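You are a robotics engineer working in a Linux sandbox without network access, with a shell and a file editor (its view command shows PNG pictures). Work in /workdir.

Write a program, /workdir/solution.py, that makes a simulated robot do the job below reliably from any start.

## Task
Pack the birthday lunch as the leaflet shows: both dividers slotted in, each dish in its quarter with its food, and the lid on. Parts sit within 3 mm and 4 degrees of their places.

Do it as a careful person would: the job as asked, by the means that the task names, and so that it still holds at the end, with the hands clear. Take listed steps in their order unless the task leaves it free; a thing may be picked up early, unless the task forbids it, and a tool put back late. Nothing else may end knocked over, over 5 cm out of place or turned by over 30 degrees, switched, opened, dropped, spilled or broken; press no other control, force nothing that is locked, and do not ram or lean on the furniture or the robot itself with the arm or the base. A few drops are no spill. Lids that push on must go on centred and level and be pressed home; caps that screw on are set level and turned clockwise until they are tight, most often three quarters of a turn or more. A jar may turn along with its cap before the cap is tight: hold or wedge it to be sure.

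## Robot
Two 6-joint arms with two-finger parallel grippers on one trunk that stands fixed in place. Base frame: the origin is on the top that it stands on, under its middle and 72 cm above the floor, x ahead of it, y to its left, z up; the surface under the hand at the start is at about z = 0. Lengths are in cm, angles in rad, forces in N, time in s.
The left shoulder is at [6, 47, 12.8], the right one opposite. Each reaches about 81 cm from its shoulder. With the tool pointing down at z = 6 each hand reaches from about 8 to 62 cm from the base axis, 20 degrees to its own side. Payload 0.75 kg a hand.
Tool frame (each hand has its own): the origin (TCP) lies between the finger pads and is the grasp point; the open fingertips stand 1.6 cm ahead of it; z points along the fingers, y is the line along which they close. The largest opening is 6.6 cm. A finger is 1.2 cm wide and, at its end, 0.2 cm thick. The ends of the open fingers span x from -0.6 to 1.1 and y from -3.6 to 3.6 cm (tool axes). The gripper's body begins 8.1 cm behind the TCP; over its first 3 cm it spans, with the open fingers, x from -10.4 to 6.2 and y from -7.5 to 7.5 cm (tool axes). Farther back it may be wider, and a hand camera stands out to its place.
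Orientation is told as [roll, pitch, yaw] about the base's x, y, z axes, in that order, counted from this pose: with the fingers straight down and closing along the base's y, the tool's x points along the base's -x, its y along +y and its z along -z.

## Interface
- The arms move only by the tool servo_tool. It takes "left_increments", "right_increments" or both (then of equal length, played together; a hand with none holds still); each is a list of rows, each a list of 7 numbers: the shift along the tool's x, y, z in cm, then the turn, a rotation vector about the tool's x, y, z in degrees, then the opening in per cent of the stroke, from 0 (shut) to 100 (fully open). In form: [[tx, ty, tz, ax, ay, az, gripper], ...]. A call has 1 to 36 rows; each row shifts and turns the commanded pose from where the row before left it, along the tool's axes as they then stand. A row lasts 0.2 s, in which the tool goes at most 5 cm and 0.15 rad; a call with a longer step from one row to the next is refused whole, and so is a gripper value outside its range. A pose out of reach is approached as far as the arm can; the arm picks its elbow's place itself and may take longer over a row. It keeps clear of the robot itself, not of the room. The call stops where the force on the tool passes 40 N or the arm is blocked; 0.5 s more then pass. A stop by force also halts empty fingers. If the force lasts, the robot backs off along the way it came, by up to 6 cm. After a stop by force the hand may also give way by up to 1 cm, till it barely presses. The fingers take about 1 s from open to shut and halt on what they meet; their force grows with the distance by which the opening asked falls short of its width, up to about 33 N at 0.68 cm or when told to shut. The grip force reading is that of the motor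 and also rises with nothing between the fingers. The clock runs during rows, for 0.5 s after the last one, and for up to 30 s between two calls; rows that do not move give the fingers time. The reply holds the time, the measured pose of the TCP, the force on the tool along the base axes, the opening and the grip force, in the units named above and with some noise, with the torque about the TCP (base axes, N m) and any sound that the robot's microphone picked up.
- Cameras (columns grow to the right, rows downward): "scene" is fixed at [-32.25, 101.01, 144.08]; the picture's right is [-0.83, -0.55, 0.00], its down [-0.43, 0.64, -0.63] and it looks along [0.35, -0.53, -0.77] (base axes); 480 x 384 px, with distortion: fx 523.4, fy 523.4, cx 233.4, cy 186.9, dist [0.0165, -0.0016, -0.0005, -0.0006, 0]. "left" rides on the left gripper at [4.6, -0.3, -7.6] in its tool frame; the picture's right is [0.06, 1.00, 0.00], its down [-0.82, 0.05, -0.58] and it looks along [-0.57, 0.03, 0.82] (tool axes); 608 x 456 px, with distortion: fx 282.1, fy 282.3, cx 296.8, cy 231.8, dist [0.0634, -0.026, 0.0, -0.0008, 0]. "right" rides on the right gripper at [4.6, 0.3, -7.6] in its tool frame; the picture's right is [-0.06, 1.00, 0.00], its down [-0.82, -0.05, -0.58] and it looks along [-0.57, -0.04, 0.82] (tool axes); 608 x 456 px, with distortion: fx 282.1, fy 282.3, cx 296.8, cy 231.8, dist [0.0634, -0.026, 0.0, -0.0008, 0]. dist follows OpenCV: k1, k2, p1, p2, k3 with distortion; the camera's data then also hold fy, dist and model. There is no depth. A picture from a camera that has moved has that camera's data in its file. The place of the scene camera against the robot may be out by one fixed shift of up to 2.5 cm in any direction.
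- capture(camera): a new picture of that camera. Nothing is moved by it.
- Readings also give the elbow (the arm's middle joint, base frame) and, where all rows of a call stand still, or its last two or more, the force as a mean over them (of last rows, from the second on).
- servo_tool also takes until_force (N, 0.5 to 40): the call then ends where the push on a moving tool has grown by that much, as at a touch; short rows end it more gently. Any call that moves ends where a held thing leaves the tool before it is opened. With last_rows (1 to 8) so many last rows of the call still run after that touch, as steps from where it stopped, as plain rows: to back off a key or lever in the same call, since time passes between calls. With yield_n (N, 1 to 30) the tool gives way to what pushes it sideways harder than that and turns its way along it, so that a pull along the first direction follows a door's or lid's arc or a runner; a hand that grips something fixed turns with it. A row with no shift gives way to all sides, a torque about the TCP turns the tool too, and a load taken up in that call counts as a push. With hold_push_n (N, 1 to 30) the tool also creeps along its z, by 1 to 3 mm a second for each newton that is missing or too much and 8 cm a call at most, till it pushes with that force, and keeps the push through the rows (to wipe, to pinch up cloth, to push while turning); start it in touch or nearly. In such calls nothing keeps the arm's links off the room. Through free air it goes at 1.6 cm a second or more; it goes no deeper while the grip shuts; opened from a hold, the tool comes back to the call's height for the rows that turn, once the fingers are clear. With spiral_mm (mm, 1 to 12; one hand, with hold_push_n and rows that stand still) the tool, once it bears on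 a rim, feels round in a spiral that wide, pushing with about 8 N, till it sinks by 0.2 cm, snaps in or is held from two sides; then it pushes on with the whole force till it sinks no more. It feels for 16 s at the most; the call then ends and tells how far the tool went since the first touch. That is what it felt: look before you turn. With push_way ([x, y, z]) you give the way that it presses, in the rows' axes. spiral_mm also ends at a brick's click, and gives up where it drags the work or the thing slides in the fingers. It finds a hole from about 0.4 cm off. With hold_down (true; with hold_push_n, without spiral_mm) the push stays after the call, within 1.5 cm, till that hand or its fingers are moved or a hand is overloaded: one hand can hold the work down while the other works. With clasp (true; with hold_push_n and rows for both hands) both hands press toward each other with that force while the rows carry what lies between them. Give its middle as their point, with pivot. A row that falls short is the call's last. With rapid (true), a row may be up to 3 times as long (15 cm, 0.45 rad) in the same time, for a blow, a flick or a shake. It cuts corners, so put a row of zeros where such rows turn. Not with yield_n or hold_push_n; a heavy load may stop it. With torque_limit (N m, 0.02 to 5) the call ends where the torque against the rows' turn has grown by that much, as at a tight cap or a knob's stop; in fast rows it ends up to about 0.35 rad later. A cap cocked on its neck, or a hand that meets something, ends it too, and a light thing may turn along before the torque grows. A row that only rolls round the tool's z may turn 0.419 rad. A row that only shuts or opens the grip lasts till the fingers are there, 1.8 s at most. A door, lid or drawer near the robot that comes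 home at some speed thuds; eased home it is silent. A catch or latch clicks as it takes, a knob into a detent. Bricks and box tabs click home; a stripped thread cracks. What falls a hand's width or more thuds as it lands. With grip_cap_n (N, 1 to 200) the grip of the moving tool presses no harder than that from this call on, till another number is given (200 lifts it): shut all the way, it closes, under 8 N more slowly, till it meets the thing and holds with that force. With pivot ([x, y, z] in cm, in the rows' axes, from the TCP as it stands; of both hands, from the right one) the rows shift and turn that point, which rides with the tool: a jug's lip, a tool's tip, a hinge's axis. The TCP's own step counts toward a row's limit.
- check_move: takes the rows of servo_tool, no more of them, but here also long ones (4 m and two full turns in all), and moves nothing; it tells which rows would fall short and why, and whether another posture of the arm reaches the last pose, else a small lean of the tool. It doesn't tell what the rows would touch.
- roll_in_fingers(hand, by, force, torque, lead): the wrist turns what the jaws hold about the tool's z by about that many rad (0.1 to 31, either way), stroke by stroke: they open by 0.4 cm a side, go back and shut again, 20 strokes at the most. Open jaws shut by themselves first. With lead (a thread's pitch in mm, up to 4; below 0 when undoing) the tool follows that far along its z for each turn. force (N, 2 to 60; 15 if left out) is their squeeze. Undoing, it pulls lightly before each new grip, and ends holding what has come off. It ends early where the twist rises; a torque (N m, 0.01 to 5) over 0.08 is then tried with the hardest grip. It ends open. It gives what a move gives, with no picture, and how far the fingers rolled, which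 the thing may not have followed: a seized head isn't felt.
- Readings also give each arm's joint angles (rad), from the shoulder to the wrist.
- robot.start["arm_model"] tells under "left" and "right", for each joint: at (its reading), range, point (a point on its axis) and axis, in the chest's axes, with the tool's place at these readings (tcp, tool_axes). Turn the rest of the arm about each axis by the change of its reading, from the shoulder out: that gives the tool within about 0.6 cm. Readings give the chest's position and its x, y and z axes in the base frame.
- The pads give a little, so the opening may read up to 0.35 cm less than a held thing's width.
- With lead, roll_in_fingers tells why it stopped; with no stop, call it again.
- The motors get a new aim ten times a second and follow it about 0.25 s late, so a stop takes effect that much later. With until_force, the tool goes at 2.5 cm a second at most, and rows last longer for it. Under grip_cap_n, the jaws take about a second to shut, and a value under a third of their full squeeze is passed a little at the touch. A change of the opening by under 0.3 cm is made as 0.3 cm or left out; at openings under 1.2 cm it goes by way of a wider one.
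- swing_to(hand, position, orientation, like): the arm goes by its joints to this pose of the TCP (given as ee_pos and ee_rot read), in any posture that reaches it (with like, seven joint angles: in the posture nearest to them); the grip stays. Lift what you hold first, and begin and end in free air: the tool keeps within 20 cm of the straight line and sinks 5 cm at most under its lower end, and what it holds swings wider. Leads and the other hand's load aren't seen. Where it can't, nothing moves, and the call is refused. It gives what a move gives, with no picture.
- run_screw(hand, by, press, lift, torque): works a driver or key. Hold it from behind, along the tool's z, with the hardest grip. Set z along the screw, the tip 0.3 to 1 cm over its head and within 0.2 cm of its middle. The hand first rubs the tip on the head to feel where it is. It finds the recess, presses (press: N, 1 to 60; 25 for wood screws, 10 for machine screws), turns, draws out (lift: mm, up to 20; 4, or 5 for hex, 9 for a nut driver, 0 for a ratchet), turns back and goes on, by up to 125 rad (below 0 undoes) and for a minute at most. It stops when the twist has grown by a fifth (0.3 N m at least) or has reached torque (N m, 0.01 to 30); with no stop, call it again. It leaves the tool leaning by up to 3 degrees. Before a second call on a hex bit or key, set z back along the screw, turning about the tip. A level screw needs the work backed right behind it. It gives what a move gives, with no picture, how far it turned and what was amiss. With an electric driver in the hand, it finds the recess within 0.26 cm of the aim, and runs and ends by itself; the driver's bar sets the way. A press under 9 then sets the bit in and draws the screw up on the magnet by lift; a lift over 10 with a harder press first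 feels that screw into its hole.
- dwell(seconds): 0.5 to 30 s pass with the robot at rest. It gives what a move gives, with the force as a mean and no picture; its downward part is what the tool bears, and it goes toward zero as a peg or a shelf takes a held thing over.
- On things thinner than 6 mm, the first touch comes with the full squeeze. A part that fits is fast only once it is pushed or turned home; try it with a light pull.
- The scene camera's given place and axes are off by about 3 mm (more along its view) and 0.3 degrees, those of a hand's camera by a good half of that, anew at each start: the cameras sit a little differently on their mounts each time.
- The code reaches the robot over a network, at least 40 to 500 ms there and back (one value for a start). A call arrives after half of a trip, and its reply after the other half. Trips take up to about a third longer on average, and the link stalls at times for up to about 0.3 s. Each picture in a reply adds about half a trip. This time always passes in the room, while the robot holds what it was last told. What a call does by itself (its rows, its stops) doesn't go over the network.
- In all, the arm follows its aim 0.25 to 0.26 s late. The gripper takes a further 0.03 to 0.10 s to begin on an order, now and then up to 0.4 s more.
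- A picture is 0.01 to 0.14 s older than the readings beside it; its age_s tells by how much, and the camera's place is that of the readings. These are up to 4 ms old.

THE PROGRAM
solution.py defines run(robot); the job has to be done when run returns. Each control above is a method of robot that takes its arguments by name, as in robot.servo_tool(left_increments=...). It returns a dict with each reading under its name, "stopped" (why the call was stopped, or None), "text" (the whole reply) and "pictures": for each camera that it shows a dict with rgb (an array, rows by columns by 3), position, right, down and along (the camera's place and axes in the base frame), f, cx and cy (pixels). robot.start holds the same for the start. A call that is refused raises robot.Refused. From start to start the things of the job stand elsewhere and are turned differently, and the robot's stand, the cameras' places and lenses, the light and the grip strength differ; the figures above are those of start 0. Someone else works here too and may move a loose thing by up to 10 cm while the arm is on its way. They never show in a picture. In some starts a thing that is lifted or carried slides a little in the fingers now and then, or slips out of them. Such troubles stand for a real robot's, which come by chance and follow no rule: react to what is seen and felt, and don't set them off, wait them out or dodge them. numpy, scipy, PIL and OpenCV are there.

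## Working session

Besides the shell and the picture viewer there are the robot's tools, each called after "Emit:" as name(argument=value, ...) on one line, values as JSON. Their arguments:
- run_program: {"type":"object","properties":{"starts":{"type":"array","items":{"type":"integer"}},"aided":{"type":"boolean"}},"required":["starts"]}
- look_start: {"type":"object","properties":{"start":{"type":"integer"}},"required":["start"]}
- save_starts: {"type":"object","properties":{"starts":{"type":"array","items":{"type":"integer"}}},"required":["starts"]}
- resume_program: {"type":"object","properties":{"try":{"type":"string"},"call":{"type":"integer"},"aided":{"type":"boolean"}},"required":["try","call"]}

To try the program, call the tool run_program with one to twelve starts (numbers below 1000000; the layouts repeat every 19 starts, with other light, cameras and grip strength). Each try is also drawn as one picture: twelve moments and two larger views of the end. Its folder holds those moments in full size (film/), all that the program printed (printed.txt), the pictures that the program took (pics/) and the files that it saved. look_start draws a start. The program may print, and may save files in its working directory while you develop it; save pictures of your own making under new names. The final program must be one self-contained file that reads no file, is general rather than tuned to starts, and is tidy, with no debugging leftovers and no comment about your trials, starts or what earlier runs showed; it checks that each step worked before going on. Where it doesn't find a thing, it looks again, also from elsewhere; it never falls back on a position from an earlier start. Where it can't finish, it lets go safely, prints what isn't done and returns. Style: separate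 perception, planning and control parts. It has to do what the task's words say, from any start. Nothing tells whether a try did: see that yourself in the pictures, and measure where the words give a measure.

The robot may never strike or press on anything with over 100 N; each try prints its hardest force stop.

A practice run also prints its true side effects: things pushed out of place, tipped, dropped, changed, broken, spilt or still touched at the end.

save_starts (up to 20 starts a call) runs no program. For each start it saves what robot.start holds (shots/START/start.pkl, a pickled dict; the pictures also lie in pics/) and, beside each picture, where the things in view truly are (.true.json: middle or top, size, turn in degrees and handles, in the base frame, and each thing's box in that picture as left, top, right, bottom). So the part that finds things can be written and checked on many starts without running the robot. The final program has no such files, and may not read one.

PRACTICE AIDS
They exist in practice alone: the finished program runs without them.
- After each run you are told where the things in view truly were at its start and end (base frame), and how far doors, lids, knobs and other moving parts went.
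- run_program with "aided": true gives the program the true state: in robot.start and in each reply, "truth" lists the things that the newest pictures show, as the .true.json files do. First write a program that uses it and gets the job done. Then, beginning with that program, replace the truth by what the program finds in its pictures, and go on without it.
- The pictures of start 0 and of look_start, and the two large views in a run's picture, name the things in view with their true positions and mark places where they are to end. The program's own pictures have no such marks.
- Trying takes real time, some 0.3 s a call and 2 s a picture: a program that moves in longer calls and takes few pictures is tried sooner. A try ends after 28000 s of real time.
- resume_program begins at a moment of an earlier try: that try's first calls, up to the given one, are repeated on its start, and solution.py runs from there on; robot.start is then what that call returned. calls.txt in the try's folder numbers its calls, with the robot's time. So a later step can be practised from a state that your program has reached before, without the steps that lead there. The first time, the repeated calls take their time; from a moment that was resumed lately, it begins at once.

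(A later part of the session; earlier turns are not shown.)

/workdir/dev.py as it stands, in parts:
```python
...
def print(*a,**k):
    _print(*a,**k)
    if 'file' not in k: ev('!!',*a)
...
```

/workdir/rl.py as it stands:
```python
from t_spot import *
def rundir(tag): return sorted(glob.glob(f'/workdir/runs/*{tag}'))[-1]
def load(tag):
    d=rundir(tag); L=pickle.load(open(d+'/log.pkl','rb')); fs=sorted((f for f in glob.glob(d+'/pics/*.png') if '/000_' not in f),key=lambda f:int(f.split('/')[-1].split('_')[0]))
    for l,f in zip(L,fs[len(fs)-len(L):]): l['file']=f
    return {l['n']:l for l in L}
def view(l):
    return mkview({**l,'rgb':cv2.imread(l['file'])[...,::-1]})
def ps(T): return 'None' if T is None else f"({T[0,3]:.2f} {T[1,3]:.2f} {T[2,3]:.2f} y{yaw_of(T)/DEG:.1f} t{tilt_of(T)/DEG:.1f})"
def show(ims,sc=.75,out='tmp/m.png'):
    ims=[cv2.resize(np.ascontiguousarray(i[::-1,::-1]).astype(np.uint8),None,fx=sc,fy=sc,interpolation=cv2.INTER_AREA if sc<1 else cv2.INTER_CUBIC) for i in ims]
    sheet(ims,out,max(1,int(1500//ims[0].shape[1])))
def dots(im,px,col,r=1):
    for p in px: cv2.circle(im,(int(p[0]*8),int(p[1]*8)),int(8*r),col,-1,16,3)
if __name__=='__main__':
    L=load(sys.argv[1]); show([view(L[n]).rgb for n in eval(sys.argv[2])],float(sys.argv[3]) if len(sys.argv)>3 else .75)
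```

```bash
cd /workdir && cat src/h_pack.py
```

```text
MOST_TRIES = 16
# How far a thing may be from its goal (sideways, in height, in its turn and in its tilt), by the
# way in which it goes in. A divider's slots and the case's rim do not let a thing down that is off.
ALLOWED = {"plain": np.array([0.26, 0.3, 3.6 * DEG, 4 * DEG]),
           "slot": np.array([0.6, 1.1, 2 * DEG, 4 * DEG]),
           "plug": np.array([1.2, 0.28, 4 * DEG, 2 * DEG])}
AIMED_FOR = {"plain": np.array([0.18, 0.3, 2.2 * DEG, 4 * DEG]),
             "slot": ALLOWED["slot"],
             "plug": np.array([1.2, 0.26, 4 * DEG, 1.5 * DEG])}


@dataclass
class Load:
    """What the working hand holds."""
    thing: Thing
    leg: Leg
    held: np.ndarray     # its pose in the tool frame
    width: float         # the opening at which the fingers met it

    @property
    def points(self):
        return apply(self.held, self.thing.kind.box)

    @property
    def resting(self):
        """Its pose in the tool frame once it stands on something and no longer droops."""
        closing = self.held[:3, :3] @ self.leg.hold[:3, 1]
        return pose(PAD, turn((-np.arctan2(closing[2], closing[1]), 0, 0))) @ pose(-PAD) @ self.held


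class Packer:
    """Does the job, thing by thing."""

    def __init__(self, robot):
        chest = np.array(robot.start["chest position"])
        calibration = Calibration({hand: Kinematics(robot.start["arm_model"][hand], chest) for hand in SIDES})
        self.world = World(calibration)
        self.planner = Planner(self.world)
        self.arms = {hand: Arm(robot, hand, calibration) for hand in SIDES}
        self.arm = self.arms["right"]
        self.load, self.case_in_doubt = None, False

    # ---- getting about

    def use(self, hand):
        """Makes one arm the working one, and parks the other. A stop of either arm resets the aims of both."""
        if hand != self.arm.hand:
            self.travel(self.planner.parking(self.arm.hand))
            self.arm = self.arms[hand]
            self.arm.synchronise()

    def load_points(self):
        return [self.load.points] if self.load else []

    def rise(self):
        above = self.planner.aloft(self.arm.tool, self.load_points())
        if above[2, 3] > self.arm.tool[2, 3] + 0.3:
            self.arm.follow(self.arm.kinematics.lift(self.arm.q, above, 1.5 if self.load else 2.5, self.arm.true_pose))
        if not self.arm.in_step and not self.load:
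            self.arm.synchronise()

    def travel(self, target):
        """Takes the hand over everything to a pose, or to above it if it is low."""
        self.rise()
        load = self.load_points()
        self.arm.follow(self.planner.crossing(self.arm.hand, self.arm.q, self.planner.aloft(target, load), load), 1)

    # ---- looking

    def pictures(self, hand, point, distance, sights=ONE_SIGHT, yaw=None, along=None):
        """Pictures of a point, from a hand if it can see it, else from the other."""
        def plan(arm):
            facing = yaw_of(arm.tool @ pose(rotation=FINGERS_DOWN)) if yaw is None else yaw
            tools, cost = self.planner.viewpoints(arm.hand, arm.camera, point, distance, sights, facing, along)
            return cost + 4 * (arm.hand != hand), arm.hand, tools

        cost, hand, tools = min(map(plan, self.arms.values()), key=lambda option: option[0])
        if not np.isfinite(cost):
            raise Trouble("no hand can look at a place")
        self.use(hand)
        self.arm.open()
        views = []
        for tool in tools:
            self.travel(tool)
            views.append(self.arm.look())
        return views

    def get_bearings(self):
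        """Looks over the table, and measures each arm's errors against the case."""
        views = []
        for hand, side in SIDES.items():
            own = [self.pictures(hand, np.array([x, y * side, 2]), 33, yaw=0)[0] for x, y in LOOKOUTS[:3]]
            self.arm.mount = measure_mount(own)
            for view in own:
                view.remount(self.arm.mount)
            views += own
        self.world.find_case(views)
        for hand in reversed(SIDES):
            self.gauge(hand, ((-20, 21), (-75, 20), (20, 16)))
        for view in views:
            view.tool = self.world.calibration.tool(view.hand, view.q)
            self.world.take_in(view)

    def gauge(self, hand, standpoints):
        """Measures an arm against the case's rim from some standpoints (yaw, distance)."""
        for attempt in range(3):
            results = [self.world.register(self.pictures(hand, apply(self.world.case, CASE_HEIGHT * UP), distance,
                                                         yaw=(yaw + 25 * attempt) * DEG * SIDES[hand])[0])
                       for yaw, distance in standpoints]
            if 2 * sum(results) > len(results):
                return
            self.world.find_case([self.pictures(hand, np.array([27, y, 2]), 36, yaw=0)[0] for y in (12, -12)])
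        raise Trouble("the case was not found")

    def search(self, thing):
        """Looks over the table for a thing, nearest first to where it was last seen."""
        targets = [(np.array([x, y * side, 2]), None) for x, y in LOOKOUTS for side in SIDES.values()]
        if thing.last is not None:
            targets.append((apply(thing.last, thing.kind.middle), thing.kind.heading_at(thing.last)))
            targets.sort(key=lambda target: length(target[0] - thing.last[:3, 3]))
        for point, along in targets:
            with suppress(Trouble):
                views = self.pictures("left" if point[1] > 0 else "right", point, 28,
                                      yaw=0.8 * np.sin(2 * thing.tries), along=along)
                self.world.take_in(views[0], thing)
                sighting = self.world.locate(thing, views)
                if sighting:
                    return self.world.claim(thing, sighting.place, sighting.score)
        thing.not_at.clear()
        raise Trouble(f"the {thing.name} was not found")

    def examine(self, thing, hand):
        """Finds out just how a thing lies."""
        kind, place = thing.kind, self.world.place(thing)
        middle = apply(place, kind.middle)
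        views = self.pictures(hand, middle, max(15, 11 + kind.radius), STEREO_SIGHTS,
                              2.4 * thing.tries if thing.tries else None, kind.heading_at(place))
        seated = thing.packed is not None and kind.seat != "plain"
        rim_in_sight = thing.packed is not None and kind.seat != "plug"
        if rim_in_sight and not any([self.world.register(view) for view in views]):
            self.gauge(self.arm.hand, ((0, 21),))
            raise Trouble("the case's rim did not show")
        sighting = seated and self.world.locate_seated(thing, views) or self.world.locate(thing, views)
        if sighting is None:
            thing.not_at += [middle] * (thing.tries > 2)
            if thing.packed is None or thing.tries > 1:
                self.world.note(thing, None, 0.0)
            raise Trouble(f"the {thing.name} is not where it was seen")
        self.world.claim(thing, sighting.place, sighting.score)
        self.world.take_in(views[0], thing)
        if length(apply(sighting.place, kind.middle) - middle) > 3:
            raise Trouble(f"the {thing.name} lies elsewhere than it was seen")

    def look_at_load(self):
        """Measures how the load sits in the hand. Returns the picture, with the load left out."""
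        view, load = self.arm.look(), self.load
        load.held, slid = seen_in_hand(load.thing.kind, view, load.held)
        if slid and load.leg.to_goal and load.thing.kind.seat != "plain":
            raise Trouble(f"the {load.thing.name} has slid in the fingers")
        view.hide(apply(view.tool, load.points))
        return view

    # ---- taking and letting go

    def take(self, thing, leg):
        arm, opening = self.arm, self.planner.opening(thing, self.world.place(thing), leg)

        def over_it():
            place = self.world.place(thing)
            tool = place @ leg.hold
            way_out = unit(UP - tool[2, 1] * tool[:3, 1])
            return shifted(tool, way_out * (np.max((apply(place, thing.kind.box) - apply(tool, PAD)) @ way_out) + 1.1))

        self.travel(over_it())
        view = arm.look()
        if thing.packed is not None and thing.kind.seat != "plug":
            self.world.register(view)
        self.world.confirm(thing, view, 0.6)
        arm.grip(opening)
        arm.move(self.planner.aloft(over_it()))
        arm.move(over_it(), 2.0)
        arm.settle(over_it(), 0.12, 0.25, tries=5)
        self.world.confirm(thing, arm.look(), 0.08)
        place = self.world.place(thing)
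        arm.move(place @ leg.hold, 0.6)
        arm.settle(place @ leg.hold, 0.12, 0.15, tries=4)
        before = arm.tool
        arm.grip(0, thing.kind.squeeze)
        if not arm.holds(leg.width):
            trouble = Trouble(f"the fingers closed on {arm.width} cm instead of the {thing.name}")
            arm.grip(opening)
            raise trouble
        at_touch = min(before, arm.tool, key=lambda tool: tool[2, 3])
        self.load = Load(thing, leg, gripped(inverse(at_touch) @ place, leg.hold), arm.width)
        self.world.note(thing, None, 0.0)
        self.rise()

    def pass_on(self):
        """Lets the other hand take the load over in the air."""
        giver, load, leg = self.arm, self.load, self.load.leg.then
        taker = self.arms[leg.hand]
        self.travel(self.tool_for(load.leg.end))
        place = giver.tool @ load.held
        taker.synchronise()
        try:
            taker.open()
            taker.follow(self.planner.crossing(leg.hand, taker.q, place @ leg.hold @ pose(-8 * UP)), 1)
            taker.grip(leg.width + 2 * PASSING_GAP)
            taker.move(place @ leg.hold, 1.0)
            taker.settle(place @ leg.hold, 0.15, 0.15, tries=4)
            taker.grip(0, load.thing.kind.squeeze)
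            if not taker.holds(leg.width):
                raise Trouble(f"the other hand did not get hold of the {load.thing.name}")
            held = gripped(inverse(taker.tool) @ giver.tool @ load.held, leg.hold)
            self.arm, self.load = taker, Load(load.thing, self.planner.refuge(load.thing, leg), held, taker.width)
        finally:
            self.withdraw(*((giver, load.width) if self.arm is taker else (taker, leg.width)))
        self.travel(self.tool_for(self.load.leg.end))

    def withdraw(self, arm, width):
        """Opens a hand that is at the other one's load, backs it off and parks it."""
        arm.grip(width + 2 * PASSING_GAP)
        arm.move(arm.tool @ pose(-8 * UP), 1.5)
        arm.follow(self.planner.crossing(arm.hand, arm.q, self.planner.parking(arm.hand)), 1)

    def let_go(self):
        """Opens the fingers and takes them away. If a dish is in their way, they open a little higher up."""
        thing, leg, place = self.load.thing, self.load.leg, self.arm.tool @ self.load.resting
        opening = self.planner.opening(thing, place, replace(leg, hold=inverse(self.load.resting)))
        self.arm.grip(opening)
        for _ in range(3):
            if thing.kind.is_food and self.arm.width < opening - 0.12:
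                self.arm.grip(0)
                self.arm.move(raised(self.arm.tool, 0.35), 0.5)
                self.arm.grip(opening)
        self.load = None
        self.world.note(thing, place, FOUND)
        self.rise()

    # ---- putting down

    def tool_for(self, place):
        return place @ inverse(self.load.resting)

    def bring(self, place, speed=1.0, **options):
        """Moves the load in a straight line to a pose."""
        return self.arm.move(self.tool_for(place), speed, **options)

    def steady(self, place, **tolerances):
        return self.arm.settle(self.tool_for(place), **tolerances)

    def lower(self, place, speed):
        """Lowers the load onto something. A dish that hangs askew is held lightly, so that it can come level."""
        self.bring(place, speed, **({"grip_cap_n": LIGHT_SQUEEZE} if self.load.thing.kind.hangs_by_wall else {}))

    def press_home(self, place, speed):
        """Lowers the load to a pose till it bears on something, and checks that it got there."""
        if not self.bring(raised(place, -1.6), speed, until_force=12):
            raise Trouble(f"the {self.load.thing.name} met nothing to bear on")
        if (self.arm.tool @ self.load.resting)[2, 3] > place[2, 3] + 0.45:
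            raise Trouble(f"the {self.load.thing.name} did not go all the way down")

    def deliver(self):
        """Takes the load to the end of its leg and lets it go."""
        if self.load.leg.then:
            self.look_at_load()
            self.pass_on()
        leg, seat = self.load.leg, self.load.thing.kind.seat
        view = self.look_at_load()
        if not leg.to_goal:
            self.set_aside(leg.end)
        elif seat == "plug":
            self.plug_in(leg.end)
        else:
            self.sight_rim(view)
            self.travel(self.tool_for(self.world.case @ leg.end))
            self.slot_in(leg.end) if seat == "slot" else self.set_in(leg.end)
        self.let_go()

    def sight_rim(self, view):
        """Measures the loaded hand against the case's rim, near the load's goal."""
        for rise in (0, 4, 8):
            over = self.planner.aloft(self.tool_for(self.world.case @ self.load.leg.end), self.load_points())
            self.travel(self.planner.rim_standpoint(view, over, rise))
            if self.world.register(self.look_at_load()):
                return
        self.case_in_doubt = True
        raise Trouble("the case's rim did not show")

    def set_aside(self, place):
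        self.travel(self.tool_for(place))
        self.bring(raised(place, 2.2), 1.5)
        self.steady(raised(place, 2.2), aside=0.12, height=0.2, tries=5)
        if self.load.thing.kind.seat == "plain":
            self.lower(raised(place, 0.05), 0.5)
        else:
            self.bring(raised(place, -1.0), 0.4, until_force=12)

    def set_in(self, goal):
        def over(height):
            return raised(self.world.case @ goal, height)

        self.arm.settle(self.planner.aloft(self.tool_for(over(0)), self.load_points()), 0.15, 0.4, tries=3)
        self.bring(over(2.2), 1.5)
        self.world.register(self.look_at_load())
        self.lower(over(0.15), 0.6)
        self.steady(over(0.15), tries=15)

    def slot_in(self, goal):
        """Dips one end of a divider into the case, slides that to the wall, levels it, and lowers it
        with a slight sway, so that both ends find their slots."""
        half, end = self.load.thing.kind.solids[0].half[0], np.sign(self.load.held[0, 0])
        corner = np.array([end * half, 0, 0])

        def dipped(rise, outward, height, aside=0.0):
            tipped = pose(corner + (end * outward, aside, height - CASE_FLOOR), turn((0, end * rise / (2 * half), 0)))
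            return self.world.case @ goal @ tipped @ pose(-corner)

        self.bring(dipped(1.4, -0.45, 6.1))
        self.steady(dipped(1.4, -0.45, 6.1), aside=0.15, height=0.2, tries=4)
        if not self.world.register(self.look_at_load()):
            self.case_in_doubt = True
            raise Trouble("the case's rim did not show")
        self.bring(dipped(1.4, -0.45, 5.05), 0.5)
        self.steady(dipped(1.4, -0.45, 5.05), aside=0.08, spin=0.4 * DEG, tilt=0.7 * DEG)
        self.world.calibration.loosen_case(0.2, 0.015)
        for step in ((1.4, 0.2, 5.05), (0, 0.2, 5.05)):
            self.bring(dipped(*step), 0.15)
        self.arm.trace([self.tool_for(dipped(0, 0.05, 5.05 - share, 0.25 * np.sin(6 * np.pi * share)))
                        for share in np.linspace(0, 1, 25)])
        self.press_home(self.world.case @ goal, 0.4)

    def plug_in(self, goal):
        """Lowers the lid in small circles, so that its skirt finds the case's mouth."""
        place = self.world.case @ goal
        self.travel(self.tool_for(place))
        self.look_at_load()
        self.bring(raised(place, 1.2))
        self.steady(raised(place, 1.2), aside=0.1, spin=0.4 * DEG, tilt=0.7 * DEG)
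        self.case_in_doubt = True
        self.arm.trace([self.tool_for(shifted(place, 0.3 * np.sin(np.pi * share) ** 0.5 * heading(6 * np.pi * share)
                                              + 0.8 * (1 - share) * UP)) for share in np.linspace(0, 1, 30)])
        self.press_home(place, 0.2)

    # ---- the job

    def is_home(self, thing, limits):
        return np.all(self.world.miss(thing) < limits[thing.kind.seat])

    def pack(self, thing, limits):
        """Works on a thing till it is seen to be at its goal."""
        for _ in range(MOST_TRIES):
            try:
                self.recover()
                if thing.place is None:
                    self.search(thing)
                self.examine(thing, self.hand_for(thing))
                if self.is_home(thing, limits if thing.carries < 4 else ALLOWED):
                    return
                self.carry(thing)
            except Trouble as trouble:
                print(f"{thing.name}: {trouble}")
                thing.tries += 1
        raise Trouble(f"the {thing.name} could not be put in its place")

    def hand_for(self, thing):
        with suppress(Trouble):
            if thing.packed is None:
                return self.planner.next_leg(thing, self.arm.hand).hand
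        return self.arm.hand

    def carry(self, thing):
        leg = self.planner.next_leg(thing, self.arm.hand, 0.7 * thing.tries)
        if leg.hand != self.arm.hand:
            self.examine(thing, leg.hand)
            leg = self.planner.next_leg(thing, self.arm.hand, 0.7 * thing.tries)
            self.use(leg.hand)
        if thing.packed is None:
            thing.origin = thing.place
        if thing.kind.seat == "plug" and thing.packed is not None:
            leg = self.planner.refuge(thing, leg) if thing.carries % 2 == 0 else leg
        elif thing.kind.seat == "plug":
            self.gauge(leg.hand, ((-80, 21), (-100, 18)))
            self.use(leg.hand)
        self.take(thing, leg)
        thing.carries += leg.to_goal
        self.deliver()

    def recover(self):
        """Frees the hand after a trouble, and finds the case again if it may have moved."""
        if self.load:
            thing = self.load.thing
            self.arm.grip(0, thing.kind.squeeze)
            if self.arm.width < max(self.load.width - 0.8, 0.4 * self.load.width):
                fallen = levelled(thing.kind, self.arm.tool @ self.load.held)
                thing.last, self.load = raised(fallen, LYING_LEVEL - fallen[2, 3]), None
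                print(f"The {thing.name} slipped out of the fingers.")
            else:
                self.load.leg = self.planner.refuge(thing, self.load.leg)
                self.rise()
                self.deliver()
        self.rise()
        if self.case_in_doubt and self.world.things[-1].packed is None:
            self.gauge(self.arm.hand, ((0, 21),))
            self.case_in_doubt = False

    def work(self):
        """Packs the things in the leaflet's order, and looks them all over before the lid goes on."""
        *contents, cover = self.world.things
        self.get_bearings()
        for thing in contents:
            self.pack(thing, AIMED_FOR)
        for _ in range(4):
            carries = [thing.carries for thing in contents]
            for thing in contents[2:]:
                self.pack(thing, ALLOWED)
            if carries == [thing.carries for thing in contents]:
                break
        self.pack(cover, AIMED_FOR)

    def finish(self):
        """Lets go of what is held, and takes the hand clear."""
        with suppress(Trouble):
            self.recover()
        with suppress(Trouble):
            if self.load:
                self.arm.move(raised(self.arm.tool, -self.arm.tool[2, 3]), 0.5, until_force=6)
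                self.let_go()
            self.travel(self.planner.parking(self.arm.hand))

    def report(self):
        """Prints how far each thing was last seen from its place, and what is not done."""
        packed = [(thing, self.world.miss(thing)) for thing in self.world.things if thing.packed is not None]
        print("Off their places:", ", ".join(f"{thing.name} {10 * miss[0]:.1f} mm {miss[2] / DEG:.1f} deg"
                                             for thing, miss in packed))
        left = [thing.name for thing in self.world.things if not self.is_home(thing, ALLOWED)]
        print(f"Not done: {', '.join(left)}." if left else "The lunch is packed.")


def gripped(held, hold):
    """A thing's pose in the tool frame once the closing fingers have centred and squared it."""
    squared = Rotation.align_vectors([(0, 1, 0)], [held[:3, :3] @ hold[:3, 1]])[0].as_matrix()
    held = pose(PAD, squared) @ pose(-PAD) @ held
    return shifted(held, (0, -apply(held @ hold, PAD)[1], 0))


def run(robot):
    packer = Packer(robot)
    try:
        packer.work()
    except Trouble as trouble:
        print(f"Stopped, since {trouble}.")
    finally:
        packer.finish()
    packer.report()
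```

```bash
cd /workdir && cat t_in.py && cat ed.py && cat x6.py && cat dev.py && ls; ls tries 2>/dev/null | tail -20
```

```text
# offline evaluation of in-case / on-board sightings against truth
from rl import *
import re
def tpose(t):
    return flat_pose(t['centre'][0],t['centre'][1],t['foot_top_z'][0],t['yaw']*DEG)
def cases(tag,words=('locate','seated')):
    L=load(tag); ns=sorted(L); out=[]
    for line in open(rundir(tag)+'/events.txt'):
        m=re.match(r'(\d+) (locate|seated) (.*) [lr] (None|[\d.]+/[\d.]+ \((\S+) (\S+) (\S+) y(\S+) t(\S+)\))',line)
        if not m or m[2] not in words or int(m[1]) not in L: continue
        i=ns.index(int(m[1])); l=L[ns[i]]
        est=None if m[4]=='None' else flat_pose(*map(float,m.group(5,6,7)),float(m[8])*DEG)
        out.append(dict(n=ns[i],name=m[3],ls=[L[ns[i-1]],l],est=est,case=L[ns[min(i+1,len(ns)-1)]]['case'],how=m[2]))
    return out
def truth_of(c,near):
    ts=[t for l in c['ls'][::-1] for t in l['truth']]
    tc=[t for t in ts if 'lunch case' in t['name']]; tt=[t for t in ts if t['name']==NAMES[c['name']]]
    if not tt: return None,None
    return tpose(min(tt,key=lambda t:length(np.array(t['centre'])-near[:3,3]))), tpose(tc[0]) if tc else None
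class FakeCal:
    kinematics={}
    def __init__(s,case): s.case=case
def mkworld(l,case):
    w=World(FakeCal(case)); w.case_known=True
    for t,(name,place,packed,trust) in zip(w.things,l['things']): t.place,t.packed,t.trust=place,packed,trust
    return w
def pick(w,c):
    ts=[t for t in w.things if t.name==c['name']]
    if len(ts)==1: return ts[0]
    if c['est'] is None: return None
    return min(ts,key=lambda t:99 if t.place is None else length(w.place(t)[:3,3]-c['est'][:3,3]))
def evaluate(tags,names=None,incase=True,quiet=False):
    from collections import defaultdict
    R=defaultdict(list)
    for tag in tags:
        for c in cases(tag):
            if names and not any(n in c['name'] for n in names): continue
            w=mkworld(c['ls'][1],c['case']); t=pick(w,c)
            if t is None or t.place is None or (t.packed is not None)!=incase: continue
            vs=[view(l) for l in c['ls']]
            s=w.locate_seated(t,vs) if c['how']=='seated' else w.locate(t,vs)
            if s is None: print(tag,c['n'],c['name'],None); continue
            T,C=truth_of(c,s.place)
            if T is None or C is None and incase: continue
            if incase:
                if abs(wrap(yaw_of(C)-yaw_of(c['case'])))>2: C=C@flat_pose(0,0,0,np.pi)
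                a,b=inverse(c['case'])@s.place,inverse(C)@T
            else: a,b=s.place,T
            e=np.r_[a[:3,3]-b[:3,3],wrap(yaw_of(a)-yaw_of(b),t.kind.period or 1e-9)/DEG,tilt_of(a)/DEG,s.score,s.seen]
            R[tag,c['name']].append(e)
            if not quiet: print(tag,c['n'],c['name'],e)
    for k,v in R.items(): print(k[0][-7:],k[1].ljust(13),len(v),'mean',np.mean(v,0),'sd',np.std(v,0)[:4],'min',np.min(v,0)[5].round(2))
def overlay(v,kind,T,reach=3,blocked=None):
    im=v.rgb.astype(np.uint8).copy()
    for pa in kind.patches:
        P,nm,off,tr,_,_,_=patch_edges(v,T,pa,reach,blocked); px=v.project(P)
        dots(im,px[(tr>0)&(abs(off)<1)],(0,255,255),.6); dots(im,px[(tr>0)&(abs(off)>=1)],(255,255,0),.6); dots(im,px[tr==0],(255,0,255),.6)
    return im
def sub(p,*pairs):
    p=p if '/' in p else '/workdir/src/'+p; s=open(p).read()
    for a,b in zip(pairs[::2],pairs[1::2]):
        assert a in s,(p,a); s=s.replace(a,b)
    open(p,'w').write(s)
def cut(p,a,b,new):
    p=p if '/' in p else '/workdir/src/'+p; s=open(p).read(); i=s.index(a); j=s.index(b,i) if b else len(s); open(p,'w').write(s[:i]+new+s[j:])
def tumble(pk,th,want,roll=False):
    """dev only: puts a thing down turned over"""
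    pl=pk.planner; k=th.kind; holds,widths,costs=holds_of(k); every=np.ones(len(holds),bool); best=(1e9,)
    place=pk.world.place(th); spots=[r for r in pl.relays(th)]; spots=list({tuple(r[:2,3]):r for r in spots}.values())
    for hand in SIDES:
        take=pl.efforts(hand,th,place,every)+costs
        for i in np.argsort(take)[:150]:
            if not np.isfinite(take[i]): break
            for r in spots[:5]:
                axes=np.array([hand_axes(y*DEG,0 if roll else p*DEG)@turn((p*DEG*roll,0,0)) for y in range(0,360,30) for p in (-56,-45,45,56)])
                R=axes@holds[i][:3,:3].T; P=np.tile(np.eye(4),(len(R),1,1)); P[:,:3,:3]=R
                P[:,:3,3]=r[:3,3]-R@k.middle; P[:,2,3]-=np.array([apply(p,k.box)[:,2].min() for p in P])-0.5
                tools=P@holds[i]; pts=hand_points(tools,widths[i]+1.5); up=np.maximum(0.4-pts[...,2].min(1),0); P[:,2,3]+=up; tools=P@holds[i]
                hi=tools.copy(); hi[:,2,3]+=8
                c=0.15*take[i]+pl.kinematics[hand].strain(tools)+pl.kinematics[hand].strain(hi)+0.3*np.abs(np.arccos(np.clip(R[:,2,2],-1,1))/DEG-want)+up
                for j in np.argsort(c)[:3]:
                    if c[j]<best[0] and pk.world.clearance(hand_points(tools[j:j+1],5.),th).min()>0.8 and pk.world.clearance(apply(P[j],k.box),th).min()>1: best=(c[j],Leg(hand,holds[i],widths[i],P[j],False,0))
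    leg=best[1]; ev('TUMBLE',th.name,ps(leg.end))
    if leg.hand!=pk.arm.hand: pk.examine(th,leg.hand); pk.use(leg.hand)
    th.origin=th.place if th.origin is None else th.origin
    pk.take(th,leg); pk.travel(pk.tool_for(leg.end)); pk.bring(leg.end,1.0); pk.arm.grip(min(leg.width+2,6.6)); pk.load=None; pk.rise()
    f=levelled(k,leg.end); th.last=raised(f,0.6-f[2,3])
def flip(pk,th,want):
    pl=pk.planner; k=th.kind; holds,widths,costs=holds_of(k); lean=angle_between(holds[:,:3,2],-UP)/DEG
    A=pl.next_leg(th,pk.arm.hand).hand; B='left' if A=='right' else 'right'; place=pk.world.place(th)
    ok=np.abs(lean-want)<20 if want==180 else (np.abs(holds[:,2,1])>0.99)&(np.abs(holds[:,0,2])<0.4)
    ok=ok&(np.abs(holds[:,0,2])<0.4)
    c=pl.efforts(A,th,place,lean<28); old=hands_crowding; 
    good=holds[np.isfinite(c)&(c<c.min()+4)]
    hc=holds_of(k); saved=hc[2].copy(); hc[2][:]=np.where(np.isfinite(c),c,np.inf)+saved
    try: r=pl.passing(k,B,A,np.where(ok,0.,np.inf))
    finally: hc[2][:]=saved
    R=RESTINGS[2] if want==180 else turn((np.pi/2*-np.sign(r.hold[1,2]),0,0))
    opts=[]
    for rel in pl.relays(th):
        for y in range(0,360,30 if k.radius<6 else 180):
            T=pose(rel[:3,3]+np.ptp(k.box@R[2])/2*UP,turn((yaw_of(rel)+y*DEG)*UP)@R)@pose(-k.middle)
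            opts.append((pl.efforts(B,th,T,np.abs(holds-r.hold).max((1,2))<1e-6).min()+abs(rel[1,3])*.05,T))
        if len(opts)>60: break
    end=min(opts,key=lambda o:o[0])[1]; ev('FLIP',th.name,ps(end),min(o[0] for o in opts),r.cost)
    leg=Leg(A,r.then.hold,r.then.width,r.end,False,0,Leg(B,r.hold,r.width,end,False,0))
    if A!=pk.arm.hand: pk.examine(th,A); pk.use(A)
    th.origin=th.place; pl.refuge=lambda t,l:l
    try: pk.take(th,leg); pk.deliver()
    finally: del pl.refuge
    pk.world.note(th,None,0); f=levelled(k,end); th.last=raised(f,0.6-f[2,3])
def see(pk,th):
    for i in range(5):
        try:
            if th.place is None: pk.search(th)
            return pk.examine(th,pk.arm.hand)
        except Trouble as e: print(th.name,e); th.tries+=1
def main(pk):
    pk.get_bearings(); y=round(pk.world.case[1,3]); _print('case y',y)
    for idx,want in PLAN(y):
        th=pk.world.things[idx]
        try:
            see(pk,th)
            try: flip(pk,th,want) if want==180 or idx in(0,1,8) else tumble(pk,th,want)
            except (Trouble,IndexError,ValueError) as e: print('tumble failed',e); pk.recover()
            ev('RESCUE',th.name); th.tries=0
            pk.pack(th,AIMED_FOR)
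        except Trouble as e: print('GAVE UP',e)
    pk.finish()
MOST_TRIES=7
def PLAN(y): return [(0,90),(2,180),(5,180),(8,180),(9,90)] if y<-17 else [(3,180),(4,180),(8,90),(9,180),(10,180)]


# ---------------- development wrapper
import pickle,time,traceback
np.set_printoptions(precision=2,suppress=True,linewidth=200)
NAMES={'long divider':'long divider','short divider':'short divider','blue dish':'blue oblong dish','green dish':'green oblong dish','white dish':'white round dish','pink dish':'pink round dish','salmon':'grilled salmon piece','omelette':'omelette slice','pumpkin':'simmered pumpkin piece','rice':'moulded rice','lid':'lacquer lid'}
LOG=[]; EV=open('events.txt','w')
class Proxy:
    def __init__(s,robot): s.r=robot; s.start=robot.start; s.Refused=robot.Refused; s.n=0; s.f=open('texts.txt','w'); s.truth=None; s.t=0
    def __getattr__(s,name):
        def call(**k):
            out=getattr(s.r,name)(**k); s.n+=1; s.t=out.get('time',s.t)
            if out.get('truth'): s.truth=out['truth']
            lines=[l for l in out['text'].split('\n') if not l.startswith(('left_','right_','chest','time'))]
            h='left' if 'left_increments' in k or k.get('hand')=='left' or k.get('camera')=='left' else 'right'
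            s.f.write(f"{s.n} {name} {h} t={out.get('time')} pos={out.get(h+'_ee_pos')} F={out.get(h+'_ft_force')} w={out.get(h+'_grip_width')} ff={out.get(h+'_finger_force')} | {' '.join(lines)[:400]}\n"); s.f.flush()
            return out
        return call
def ev(*a): print(PX.n,*a,file=EV,flush=True)
def ps(T): return 'None' if T is None else f"({T[0,3]:.2f} {T[1,3]:.2f} {T[2,3]:.2f} y{yaw_of(T)/DEG:.1f} t{tilt_of(T)/DEG:.1f})"
def tru(thing,near):
    c=[t for t in PX.truth or [] if t['name']==NAMES[thing.name]]
    if not c or near is None: return ''
    t=min(c,key=lambda t:length(np.array(t['centre'])-near[:3,3])); return f"true({t['centre'][0]} {t['centre'][1]} {t['foot_top_z'][0]} y{t['yaw']} t{t['tilt']})"
def wrapm(cls,name,after):
    f=getattr(cls,name)
    def g(self,*a,**k):
        r=f(self,*a,**k); after(self,r,*a,**k); return r
    setattr(cls,name,g)
def _look(self,v):
    LOG.append(dict(n=PX.n,hand=v.hand,q=v.q,f=v.focal,c=v.centre,dist=v.dist,width=v.width,view=v,truth=PX.truth,case=PK.world.case.copy(),load=PK.load and PK.load.thing.name,held=PK.load and PK.load.held,
      things=[(t.name,t.place,t.packed,t.trust) for t in PK.world.things]))
    if len(LOG)>14: _strip(LOG[-15])
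def _strip(l):
    v=l.pop('view',None)
    if v is not None: l.update(tool=v.tool.copy(),mount=v.mount.copy())
wrapm(Arm,'look',_look)
wrapm(World,'register',lambda s,r,v:ev('  rim',r,ps(s.case)) if not r or VERBOSE else None)
wrapm(World,'locate',lambda s,r,t,vs:ev('locate',t.name,vs[0].hand[0],r and f"{r.score:.2f}/{r.seen:.2f} {ps(r.place)} {tru(t,r.place)}"))
wrapm(World,'locate_seated',lambda s,r,t,vs:ev('seated',t.name,vs[0].hand[0],r and f"{r.score:.2f}/{r.seen:.2f} {ps(r.place)} {tru(t,r.place)}"))
wrapm(Packer,'press_home',lambda s,r,p,v:ev('  pressed',ps(s.arm.tool@s.load.resting),s.arm.reading[s.arm.hand+'_ft_force'],s.arm.reading['stopped']))
_cf=World.confirm
def _confirm(s,t,v,d):
    a=s.place(t); r=_cf(s,t,v,d); ev('  confirm',f'{r.score:.2f}/{r.seen:.2f}',(step_between(a,t.place)*[1,1,1,57.3,57.3,57.3])[[0,1,2,5]])
World.confirm=_confirm
_st=Packer.steady
def _steady(s,p,**k):
    n=PX.n; r=_st(s,p,**k)
    if not r or k.get('tries',10)>=10: ev('  steady',r,PX.n-n,step_between(p,s.arm.tool@s.load.resting)*[1,1,1,57.3,57.3,57.3])
Packer.steady=_steady
wrapm(Packer,'is_home',lambda s,r,t,lim:t.packed is not None and ev('  home',r,s.world.miss(t)*[1,1,57.3,57.3],ps(t.packed)))
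wrapm(Packer,'take',lambda s,r,t,l:ev('  took',l.hand[0],'goal' if l.to_goal else 'pass' if l.then else 'relay',f"cost {l.cost:.1f} pitch {np.degrees(np.arccos(min(1,-l.hold[2,2]))):.0f} w {s.arm.width}"))
_sih=seen_in_hand
def seen_in_hand(kind,view,held,*a,**k):
    r=_sih(kind,view,held,*a,**k); h,sc=r; m=pose(kind.middle); ev('  inhand','SLID' if sc else 'firm',step_between(held@m,h@m)*[1,1,1,57.3,57.3,57.3],tru(PK.load.thing,view.tool@h),ps(view.tool@h) if PX.truth else ''); return r
_print=print
def print(*a,**k):
    _print(*a,**k)
    if 'file' not in k: ev('!!',*a)
wrapm(Packer,'let_go',lambda s,r:ev('  leads',s.arm.hand[0],*np.round((s.arm.leads-Arm.LEADS)*1e3).astype(int)))
_po=Packer.pass_on
def _pass(s):
    g=s.arm; n=PX.n; ev('  passing',g.hand[0])
    try: _po(s)
    finally: ev('  passed',s.arm.hand[0],'w',s.arm.width)
Packer.pass_on=_pass
VERBOSE=False
def main(pk):
    try: pk.work(); _print('packed')
    except Trouble as e: print('STOPPED',e)
    finally: pk.finish()
def run(robot):
    global PX,PK
    PX=Proxy(robot)
    if 'left' not in robot.start.get('pictures',{}) or 'right' not in robot.start['pictures']:
        st={**robot.start,**robot.dwell(seconds=0.5)}; st['pictures']={h:robot.capture(camera=h)['pictures'][h] for h in SIDES}; PX.start=st
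    PK=Packer(PX)
    try: main(PK)
    except Exception: _print(traceback.format_exc()[-900:]); ev(traceback.format_exc())
    finally:
        for l in LOG: _strip(l)
        pickle.dump(LOG,open('log.pkl','wb')); _print('calls',PX.n,'t',PX.t)
acc.py
acc2.py
build.sh
crops.py
dev.py
dev_common.py
devlib.py
dz.py
e1.py
e2.py
e3.py
e4.py
e5.py
e6.py
ed.py
errm.py
fingfit.py
fitshape.py
fric.py
full.py
held.py
ih.py
kin_dev.py
leaf.py
lev.py
mont.py
moves.py
ov.py
pics
pnp.py
py
rect.py
rl.py
runs
shapes0.py
shots
sm.py
solution.py
sr.py
src
start0
t_cal.py
t_cross.py
t_in.py
t_marks.py
t_plan.py
t_spot.py
tmp
tri.py
x1.py
x2.py
x3.py
x4.py
x5.py
x6.py
```

```bash
cd /workdir && cat rl.py && cat sm.py && ls runs | tail -8 && grep -n "dish" runs/033_start1/events.txt | head -40; grep -n "dish" runs/033_start6/events.txt | head -40
```

```text
from t_spot import *
def rundir(tag): return sorted(glob.glob(f'/workdir/runs/*{tag}'))[-1]
def load(tag):
    d=rundir(tag); L=pickle.load(open(d+'/log.pkl','rb')); fs=sorted((f for f in glob.glob(d+'/pics/*.png') if '/000_' not in f),key=lambda f:int(f.split('/')[-1].split('_')[0]))
    for l,f in zip(L,fs[len(fs)-len(L):]): l['file']=f
    return {l['n']:l for l in L}
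def view(l):
    return mkview({**l,'rgb':cv2.imread(l['file'])[...,::-1]})
def ps(T): return 'None' if T is None else f"({T[0,3]:.2f} {T[1,3]:.2f} {T[2,3]:.2f} y{yaw_of(T)/DEG:.1f} t{tilt_of(T)/DEG:.1f})"
def show(ims,sc=.75,out='tmp/m.png'):
    ims=[cv2.resize(np.ascontiguousarray(i[::-1,::-1]).astype(np.uint8),None,fx=sc,fy=sc,interpolation=cv2.INTER_AREA if sc<1 else cv2.INTER_CUBIC) for i in ims]
    sheet(ims,out,max(1,int(1500//ims[0].shape[1])))
def dots(im,px,col,r=1):
    for p in px: cv2.circle(im,(int(p[0]*8),int(p[1]*8)),int(8*r),col,-1,16,3)
if __name__=='__main__':
    L=load(sys.argv[1]); show([view(L[n]).rgb for n in eval(sys.argv[2])],float(sys.argv[3]) if len(sys.argv)>3 else .75)
# compact summary of runs: sm.py <run prefix> [full]
import sys,glob,re
for d in sorted(glob.glob(f'/workdir/runs/{sys.argv[1]}*')):
    ev=open(d+'/events.txt').read().split('\n'); out=[]; last=None; seq=''
    for l in ev:
        m=re.match(r'(\d+) (locate|seated) (.*?) [lr] ',l)
        if m and m[3]!=last: last=m[3]; seq+=f" |{m[1]} {last.split()[0][:5]} "
        m=re.match(r'\d+ +took (\w) (\w+)',l)
        if m: seq+=m[1].upper() if m[2]=='goal' else m[1]
        m=re.match(r'\d+ +home (\w+) \[(.*?)\]',l)
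        if m: v=[float(x) for x in m[2].split()]; seq+=f"{'' if m[1]=='True' else 'x'}({100*v[0]:.0f}{','+format(v[2],'.1f') if v[2]>1.5 else ''})"
        if 'SLID' in l: seq+='~'
        if '!!' in l or 'Error' in l: out.append(l[:150]); seq+='!'
    print(d.split('/')[-1],seq); print('   '+'\n   '.join(out[:12])) if out else None
031_start101
031_start102
031_start79
031_start91
032_start0
032_start1
033_start1
033_start6
35:154 locate pink dish r 0.69/0.88 (32.55 6.05 0.81 y4.1 t0.1) true(32.8 5.8 0.8 y-102.0 t0)
36:154 FLIP pink dish (18.00 -0.00 2.80 y180.0 t180.0) 0.8840091372139169 4.2550581167585815
45:182 RESCUE pink dish
46:188 locate pink dish r 0.85/1.00 (17.72 0.01 3.93 y-127.5 t178.4) true(18.0 -0.1 0.0 y-74.0 t180)
47:192 locate pink dish r None
48:192 !! pink dish: the pink dish is not where it was seen
49:194 locate pink dish r 0.85/1.00 (17.77 -0.02 3.87 y-152.6 t179.3) true(18.0 -0.1 0.0 y-74.0 t180)
50:198 locate pink dish r 0.55/0.94 (17.95 -0.19 -1.14 y0.1 t7.7) true(18.0 -0.1 0.0 y-74.0 t180)
59:228 locate pink dish r 0.69/0.90 (22.68 -12.28 -0.62 y-5.2 t7.2) true(22.7 -12.3 0.6 y-86.0 t180)
62:234 !! pink dish: the pink dish is no longer where it was
63:239 locate pink dish r 0.70/0.94 (22.48 -12.27 -0.67 y-2.3 t0.0) true(22.7 -12.3 0.6 y-86.0 t180)
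73:268 locate pink dish r 0.70/0.94 (22.37 -12.19 -0.58 y-5.3 t6.0) true(22.6 -11.9 0.6 y-87.0 t180)
76:274 !! pink dish: the pink dish is no longer where it was
77:279 locate pink dish r 0.71/0.94 (22.46 -11.95 -0.65 y-4.0 t0.0) true(22.6 -11.9 0.6 y-87.0 t180)
80:286 !! pink dish: the pink dish is no longer where it was
81:291 locate pink dish r 0.69/0.92 (22.44 -11.92 -0.64 y-3.6 t0.0) true(22.6 -11.9 0.6 y-87.0 t180)
91:309 !! GAVE UP the pink dish could not be put in its place
92:315 locate blue dish l 0.84/0.76 (44.07 20.24 0.79 y78.3 t0.0) true(44.2 20.3 0.8 y-102.0 t0)
93:315 FLIP blue dish (11.50 -5.00 2.00 y150.0 t180.0) 7.402080166838567 3.3724899576682077
102:346 RESCUE blue dish
103:348 locate blue dish r 0.79/1.00 (11.51 -5.02 -0.82 y150.1 t6.4) true(11.7 -4.8 0.0 y-30.0 t180)
104:352 locate blue dish r 0.69/0.92 (11.43 -5.01 -0.83 y150.2 t7.6) true(11.7 -4.8 0.0 y-30.0 t180)
107:362 !! blue dish: the right arm stopped: stopped in row 2 (right hand): the force on the tool passed its limit at 43 N (the readings are from after the stop); the commanded pose is now the measured one
108:369 locate blue dish r 0.71/0.92 (11.42 -4.93 -0.85 y149.8 t7.4) true(11.7 -4.8 0.0 y-30.0 t180)
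111:380 !! blue dish: the right arm stopped: stopped in row 2 (right hand): the force on the tool passed its limit at 44 N (the readings are from after the stop); the commanded pose is now the measured one
112:387 locate blue dish r 0.70/0.92 (11.42 -4.81 -0.81 y149.8 t7.5) true(11.7 -4.6 0.0 y-30.0 t180)
115:396 !! blue dish: the right arm stopped: stopped in row 2 (right hand): the force on the tool passed its limit at 42 N (the readings are from after the stop); the commanded pose is now the measured one
116:403 locate blue dish r 0.73/0.92 (11.44 -4.76 -0.86 y149.8 t7.6) true(11.8 -4.6 0.0 y-30.0 t180)
119:419 !! blue dish: the right arm stopped: stopped in row 2 (right hand): the force on the tool passed its limit at 41 N (the readings are from after the stop); the commanded pose is now the measured one
120:426 locate blue dish r 0.72/0.92 (11.46 -4.72 -0.82 y149.7 t7.1) true(11.8 -4.6 0.0 y-30.0 t180)
123:435 !! blue dish: the right arm stopped: stopped in row 3 (right hand): the force on the tool passed its limit at 48 N (the readings are from after the stop); the commanded pose is now the measured one
124:442 locate blue dish r 0.60/0.85 (11.68 -4.22 -0.52 y150.0 t0.0) true(11.8 -4.4 0.0 y-30.0 t180)
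127:452 !! blue dish: the right arm stopped: stopped in row 2 (right hand): the force on the tool passed its limit at 44 N (the readings are from after the stop); the commanded pose is now the measured one
128:459 locate blue dish r 0.72/0.89 (11.72 -3.73 -0.77 y150.1 t6.0) true(12.0 -3.6 0.0 y-30.0 t180)
131:469 !! blue dish: the right arm stopped: stopped in row 2 (right hand): the force on the tool passed its limit at 44 N (the readings are from after the stop); the commanded pose is now the measured one
132:469 !! GAVE UP the blue dish could not be put in its place
1:37 locate white dish l 0.89/0.86 (35.20 18.23 0.80 y7.2 t0.0) true(35.4 18.1 0.8 y-102.0 t0)
2:37 FLIP white dish (11.50 -0.00 2.80 y180.0 t180.0) 0.8701444737663484 3.5446101314515683
11:66 RESCUE white dish
12:68 locate white dish r 0.76/1.00 (11.88 -0.27 3.85 y-90.9 t169.1) true(11.6 -0.2 0.0 y-70.0 t180)
13:72 locate white dish r 0.51/0.93 (11.32 0.16 -1.19 y0.1 t0.0) true(11.6 -0.2 0.0 y-70.0 t180)
22:98 locate white dish r None
23:98 !! white dish: the white dish is not where it was seen
24:102 locate white dish r None
25:102 !! white dish: the white dish is not where it was seen
26:106 locate white dish r None
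27:106 !! white dish: the white dish is not where it was seen
28:108 locate white dish r 0.65/0.46 (56.47 -37.20 3.45 y-21.0 t79.4) true(30.9 -22.7 0.6 y-164.0 t180)
29:112 locate white dish r None
30:112 !! white dish: the white dish is not where it was seen
31:114 locate white dish r None
32:116 locate white dish r None
33:118 locate white dish r None
34:120 locate white dish r None
35:122 locate white dish r 0.52/1.00 (31.04 -22.95 -0.47 y-3.3 t18.3) true(30.9 -22.7 0.6 y-164.0 t180)
36:126 locate white dish r None
37:126 !! white dish: the white dish is not where it was seen
38:128 locate white dish r None
39:130 locate white dish r 0.60/0.58 (29.03 -20.89 4.11 y23.3 t114.9) true(30.9 -22.7 0.6 y-164.0 t180)
40:134 locate white dish r None
41:134 !! white dish: the white dish is not where it was seen
42:134 !! GAVE UP the white dish could not be put in its place
43:139 locate green dish r 0.80/0.85 (41.53 8.17 0.81 y77.1 t0.1) true(41.6 8.1 0.8 y-102.0 t0)
44:139 FLIP green dish (11.50 -0.00 2.00 y180.0 t180.0) 7.152080166838567 7.034892218497106
53:171 RESCUE green dish
54:175 locate green dish r 0.79/1.00 (11.39 -0.42 2.33 y179.4 t175.1) true(11.4 -0.4 0.0 y0.0 t180)
55:179 locate green dish r 0.46/0.91 (11.09 -0.45 -0.18 y-0.5 t10.0) true(11.4 -0.4 0.0 y0.0 t180)
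57:186 !! green dish: the green dish is no longer where it was
58:191 locate green dish r 0.56/0.83 (11.16 -0.12 -0.54 y-0.5 t10.0) true(11.4 -0.4 0.0 y0.0 t180)
61:205 !! green dish: the fingers closed on 0.0 cm instead of the green dish
62:210 locate green dish r 0.50/0.86 (11.15 0.25 -0.39 y-1.6 t8.5) true(11.4 -0.4 0.0 y0.0 t180)
65:226 !! green dish: the fingers closed on 0.0 cm instead of the green dish
66:232 locate green dish r 0.51/0.83 (11.26 0.58 -0.53 y-0.6 t6.8) true(11.4 -0.4 0.0 y0.0 t180)
69:245 !! green dish: the right arm stopped: stopped in row 2 (right hand): the force on the tool passed its limit at 41 N (the readings are from after the stop); the commanded pose is now the measured one
70:252 locate green dish r 0.52/0.82 (11.26 0.78 -0.50 y-0.7 t7.0) true(11.4 -0.4 0.0 y0.0 t180)
73:266 !! green dish: the right arm stopped: stopped in row 2 (right hand): the force on the tool passed its limit at 42 N (the readings are from after the stop); the commanded pose is now the measured one
```

```bash
cd /workdir && ./py rl.py 033_start1 "[187,188,351,352]" 1.0 2>&1 | tail -3; ./py -c "
from rl import *
print(sorted(load('033_start1'))[20:60]); print(sorted(load('033_start6'))[10:60])"
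```

```text
    L=load(sys.argv[1]); show([view(L[n]).rgb for n in eval(sys.argv[2])],float(sys.argv[3]) if len(sys.argv)>3 else .75)
                                    ~^^^
KeyError: 187
[79, 81, 83, 88, 92, 103, 113, 115, 117, 126, 133, 135, 138, 148, 150, 152, 154, 157, 161, 165, 177, 188, 190, 192, 194, 196, 198, 200, 205, 213, 215, 219, 226, 228, 230, 234, 237, 239, 241, 246]
[30, 33, 35, 37, 39, 43, 48, 61, 68, 70, 72, 74, 78, 82, 84, 89, 96, 98, 100, 102, 104, 106, 108, 110, 112, 114, 116, 118, 120, 122, 124, 126, 128, 130, 132, 134, 136, 139, 141, 148, 152, 164, 175, 177, 179, 181, 186, 189, 191, 193]
```

```bash
cd /workdir && ./py rl.py 033_start1 "[196,198,350,352]" 1.0 2>&1 | tail -3
```

```text
(no output)
```

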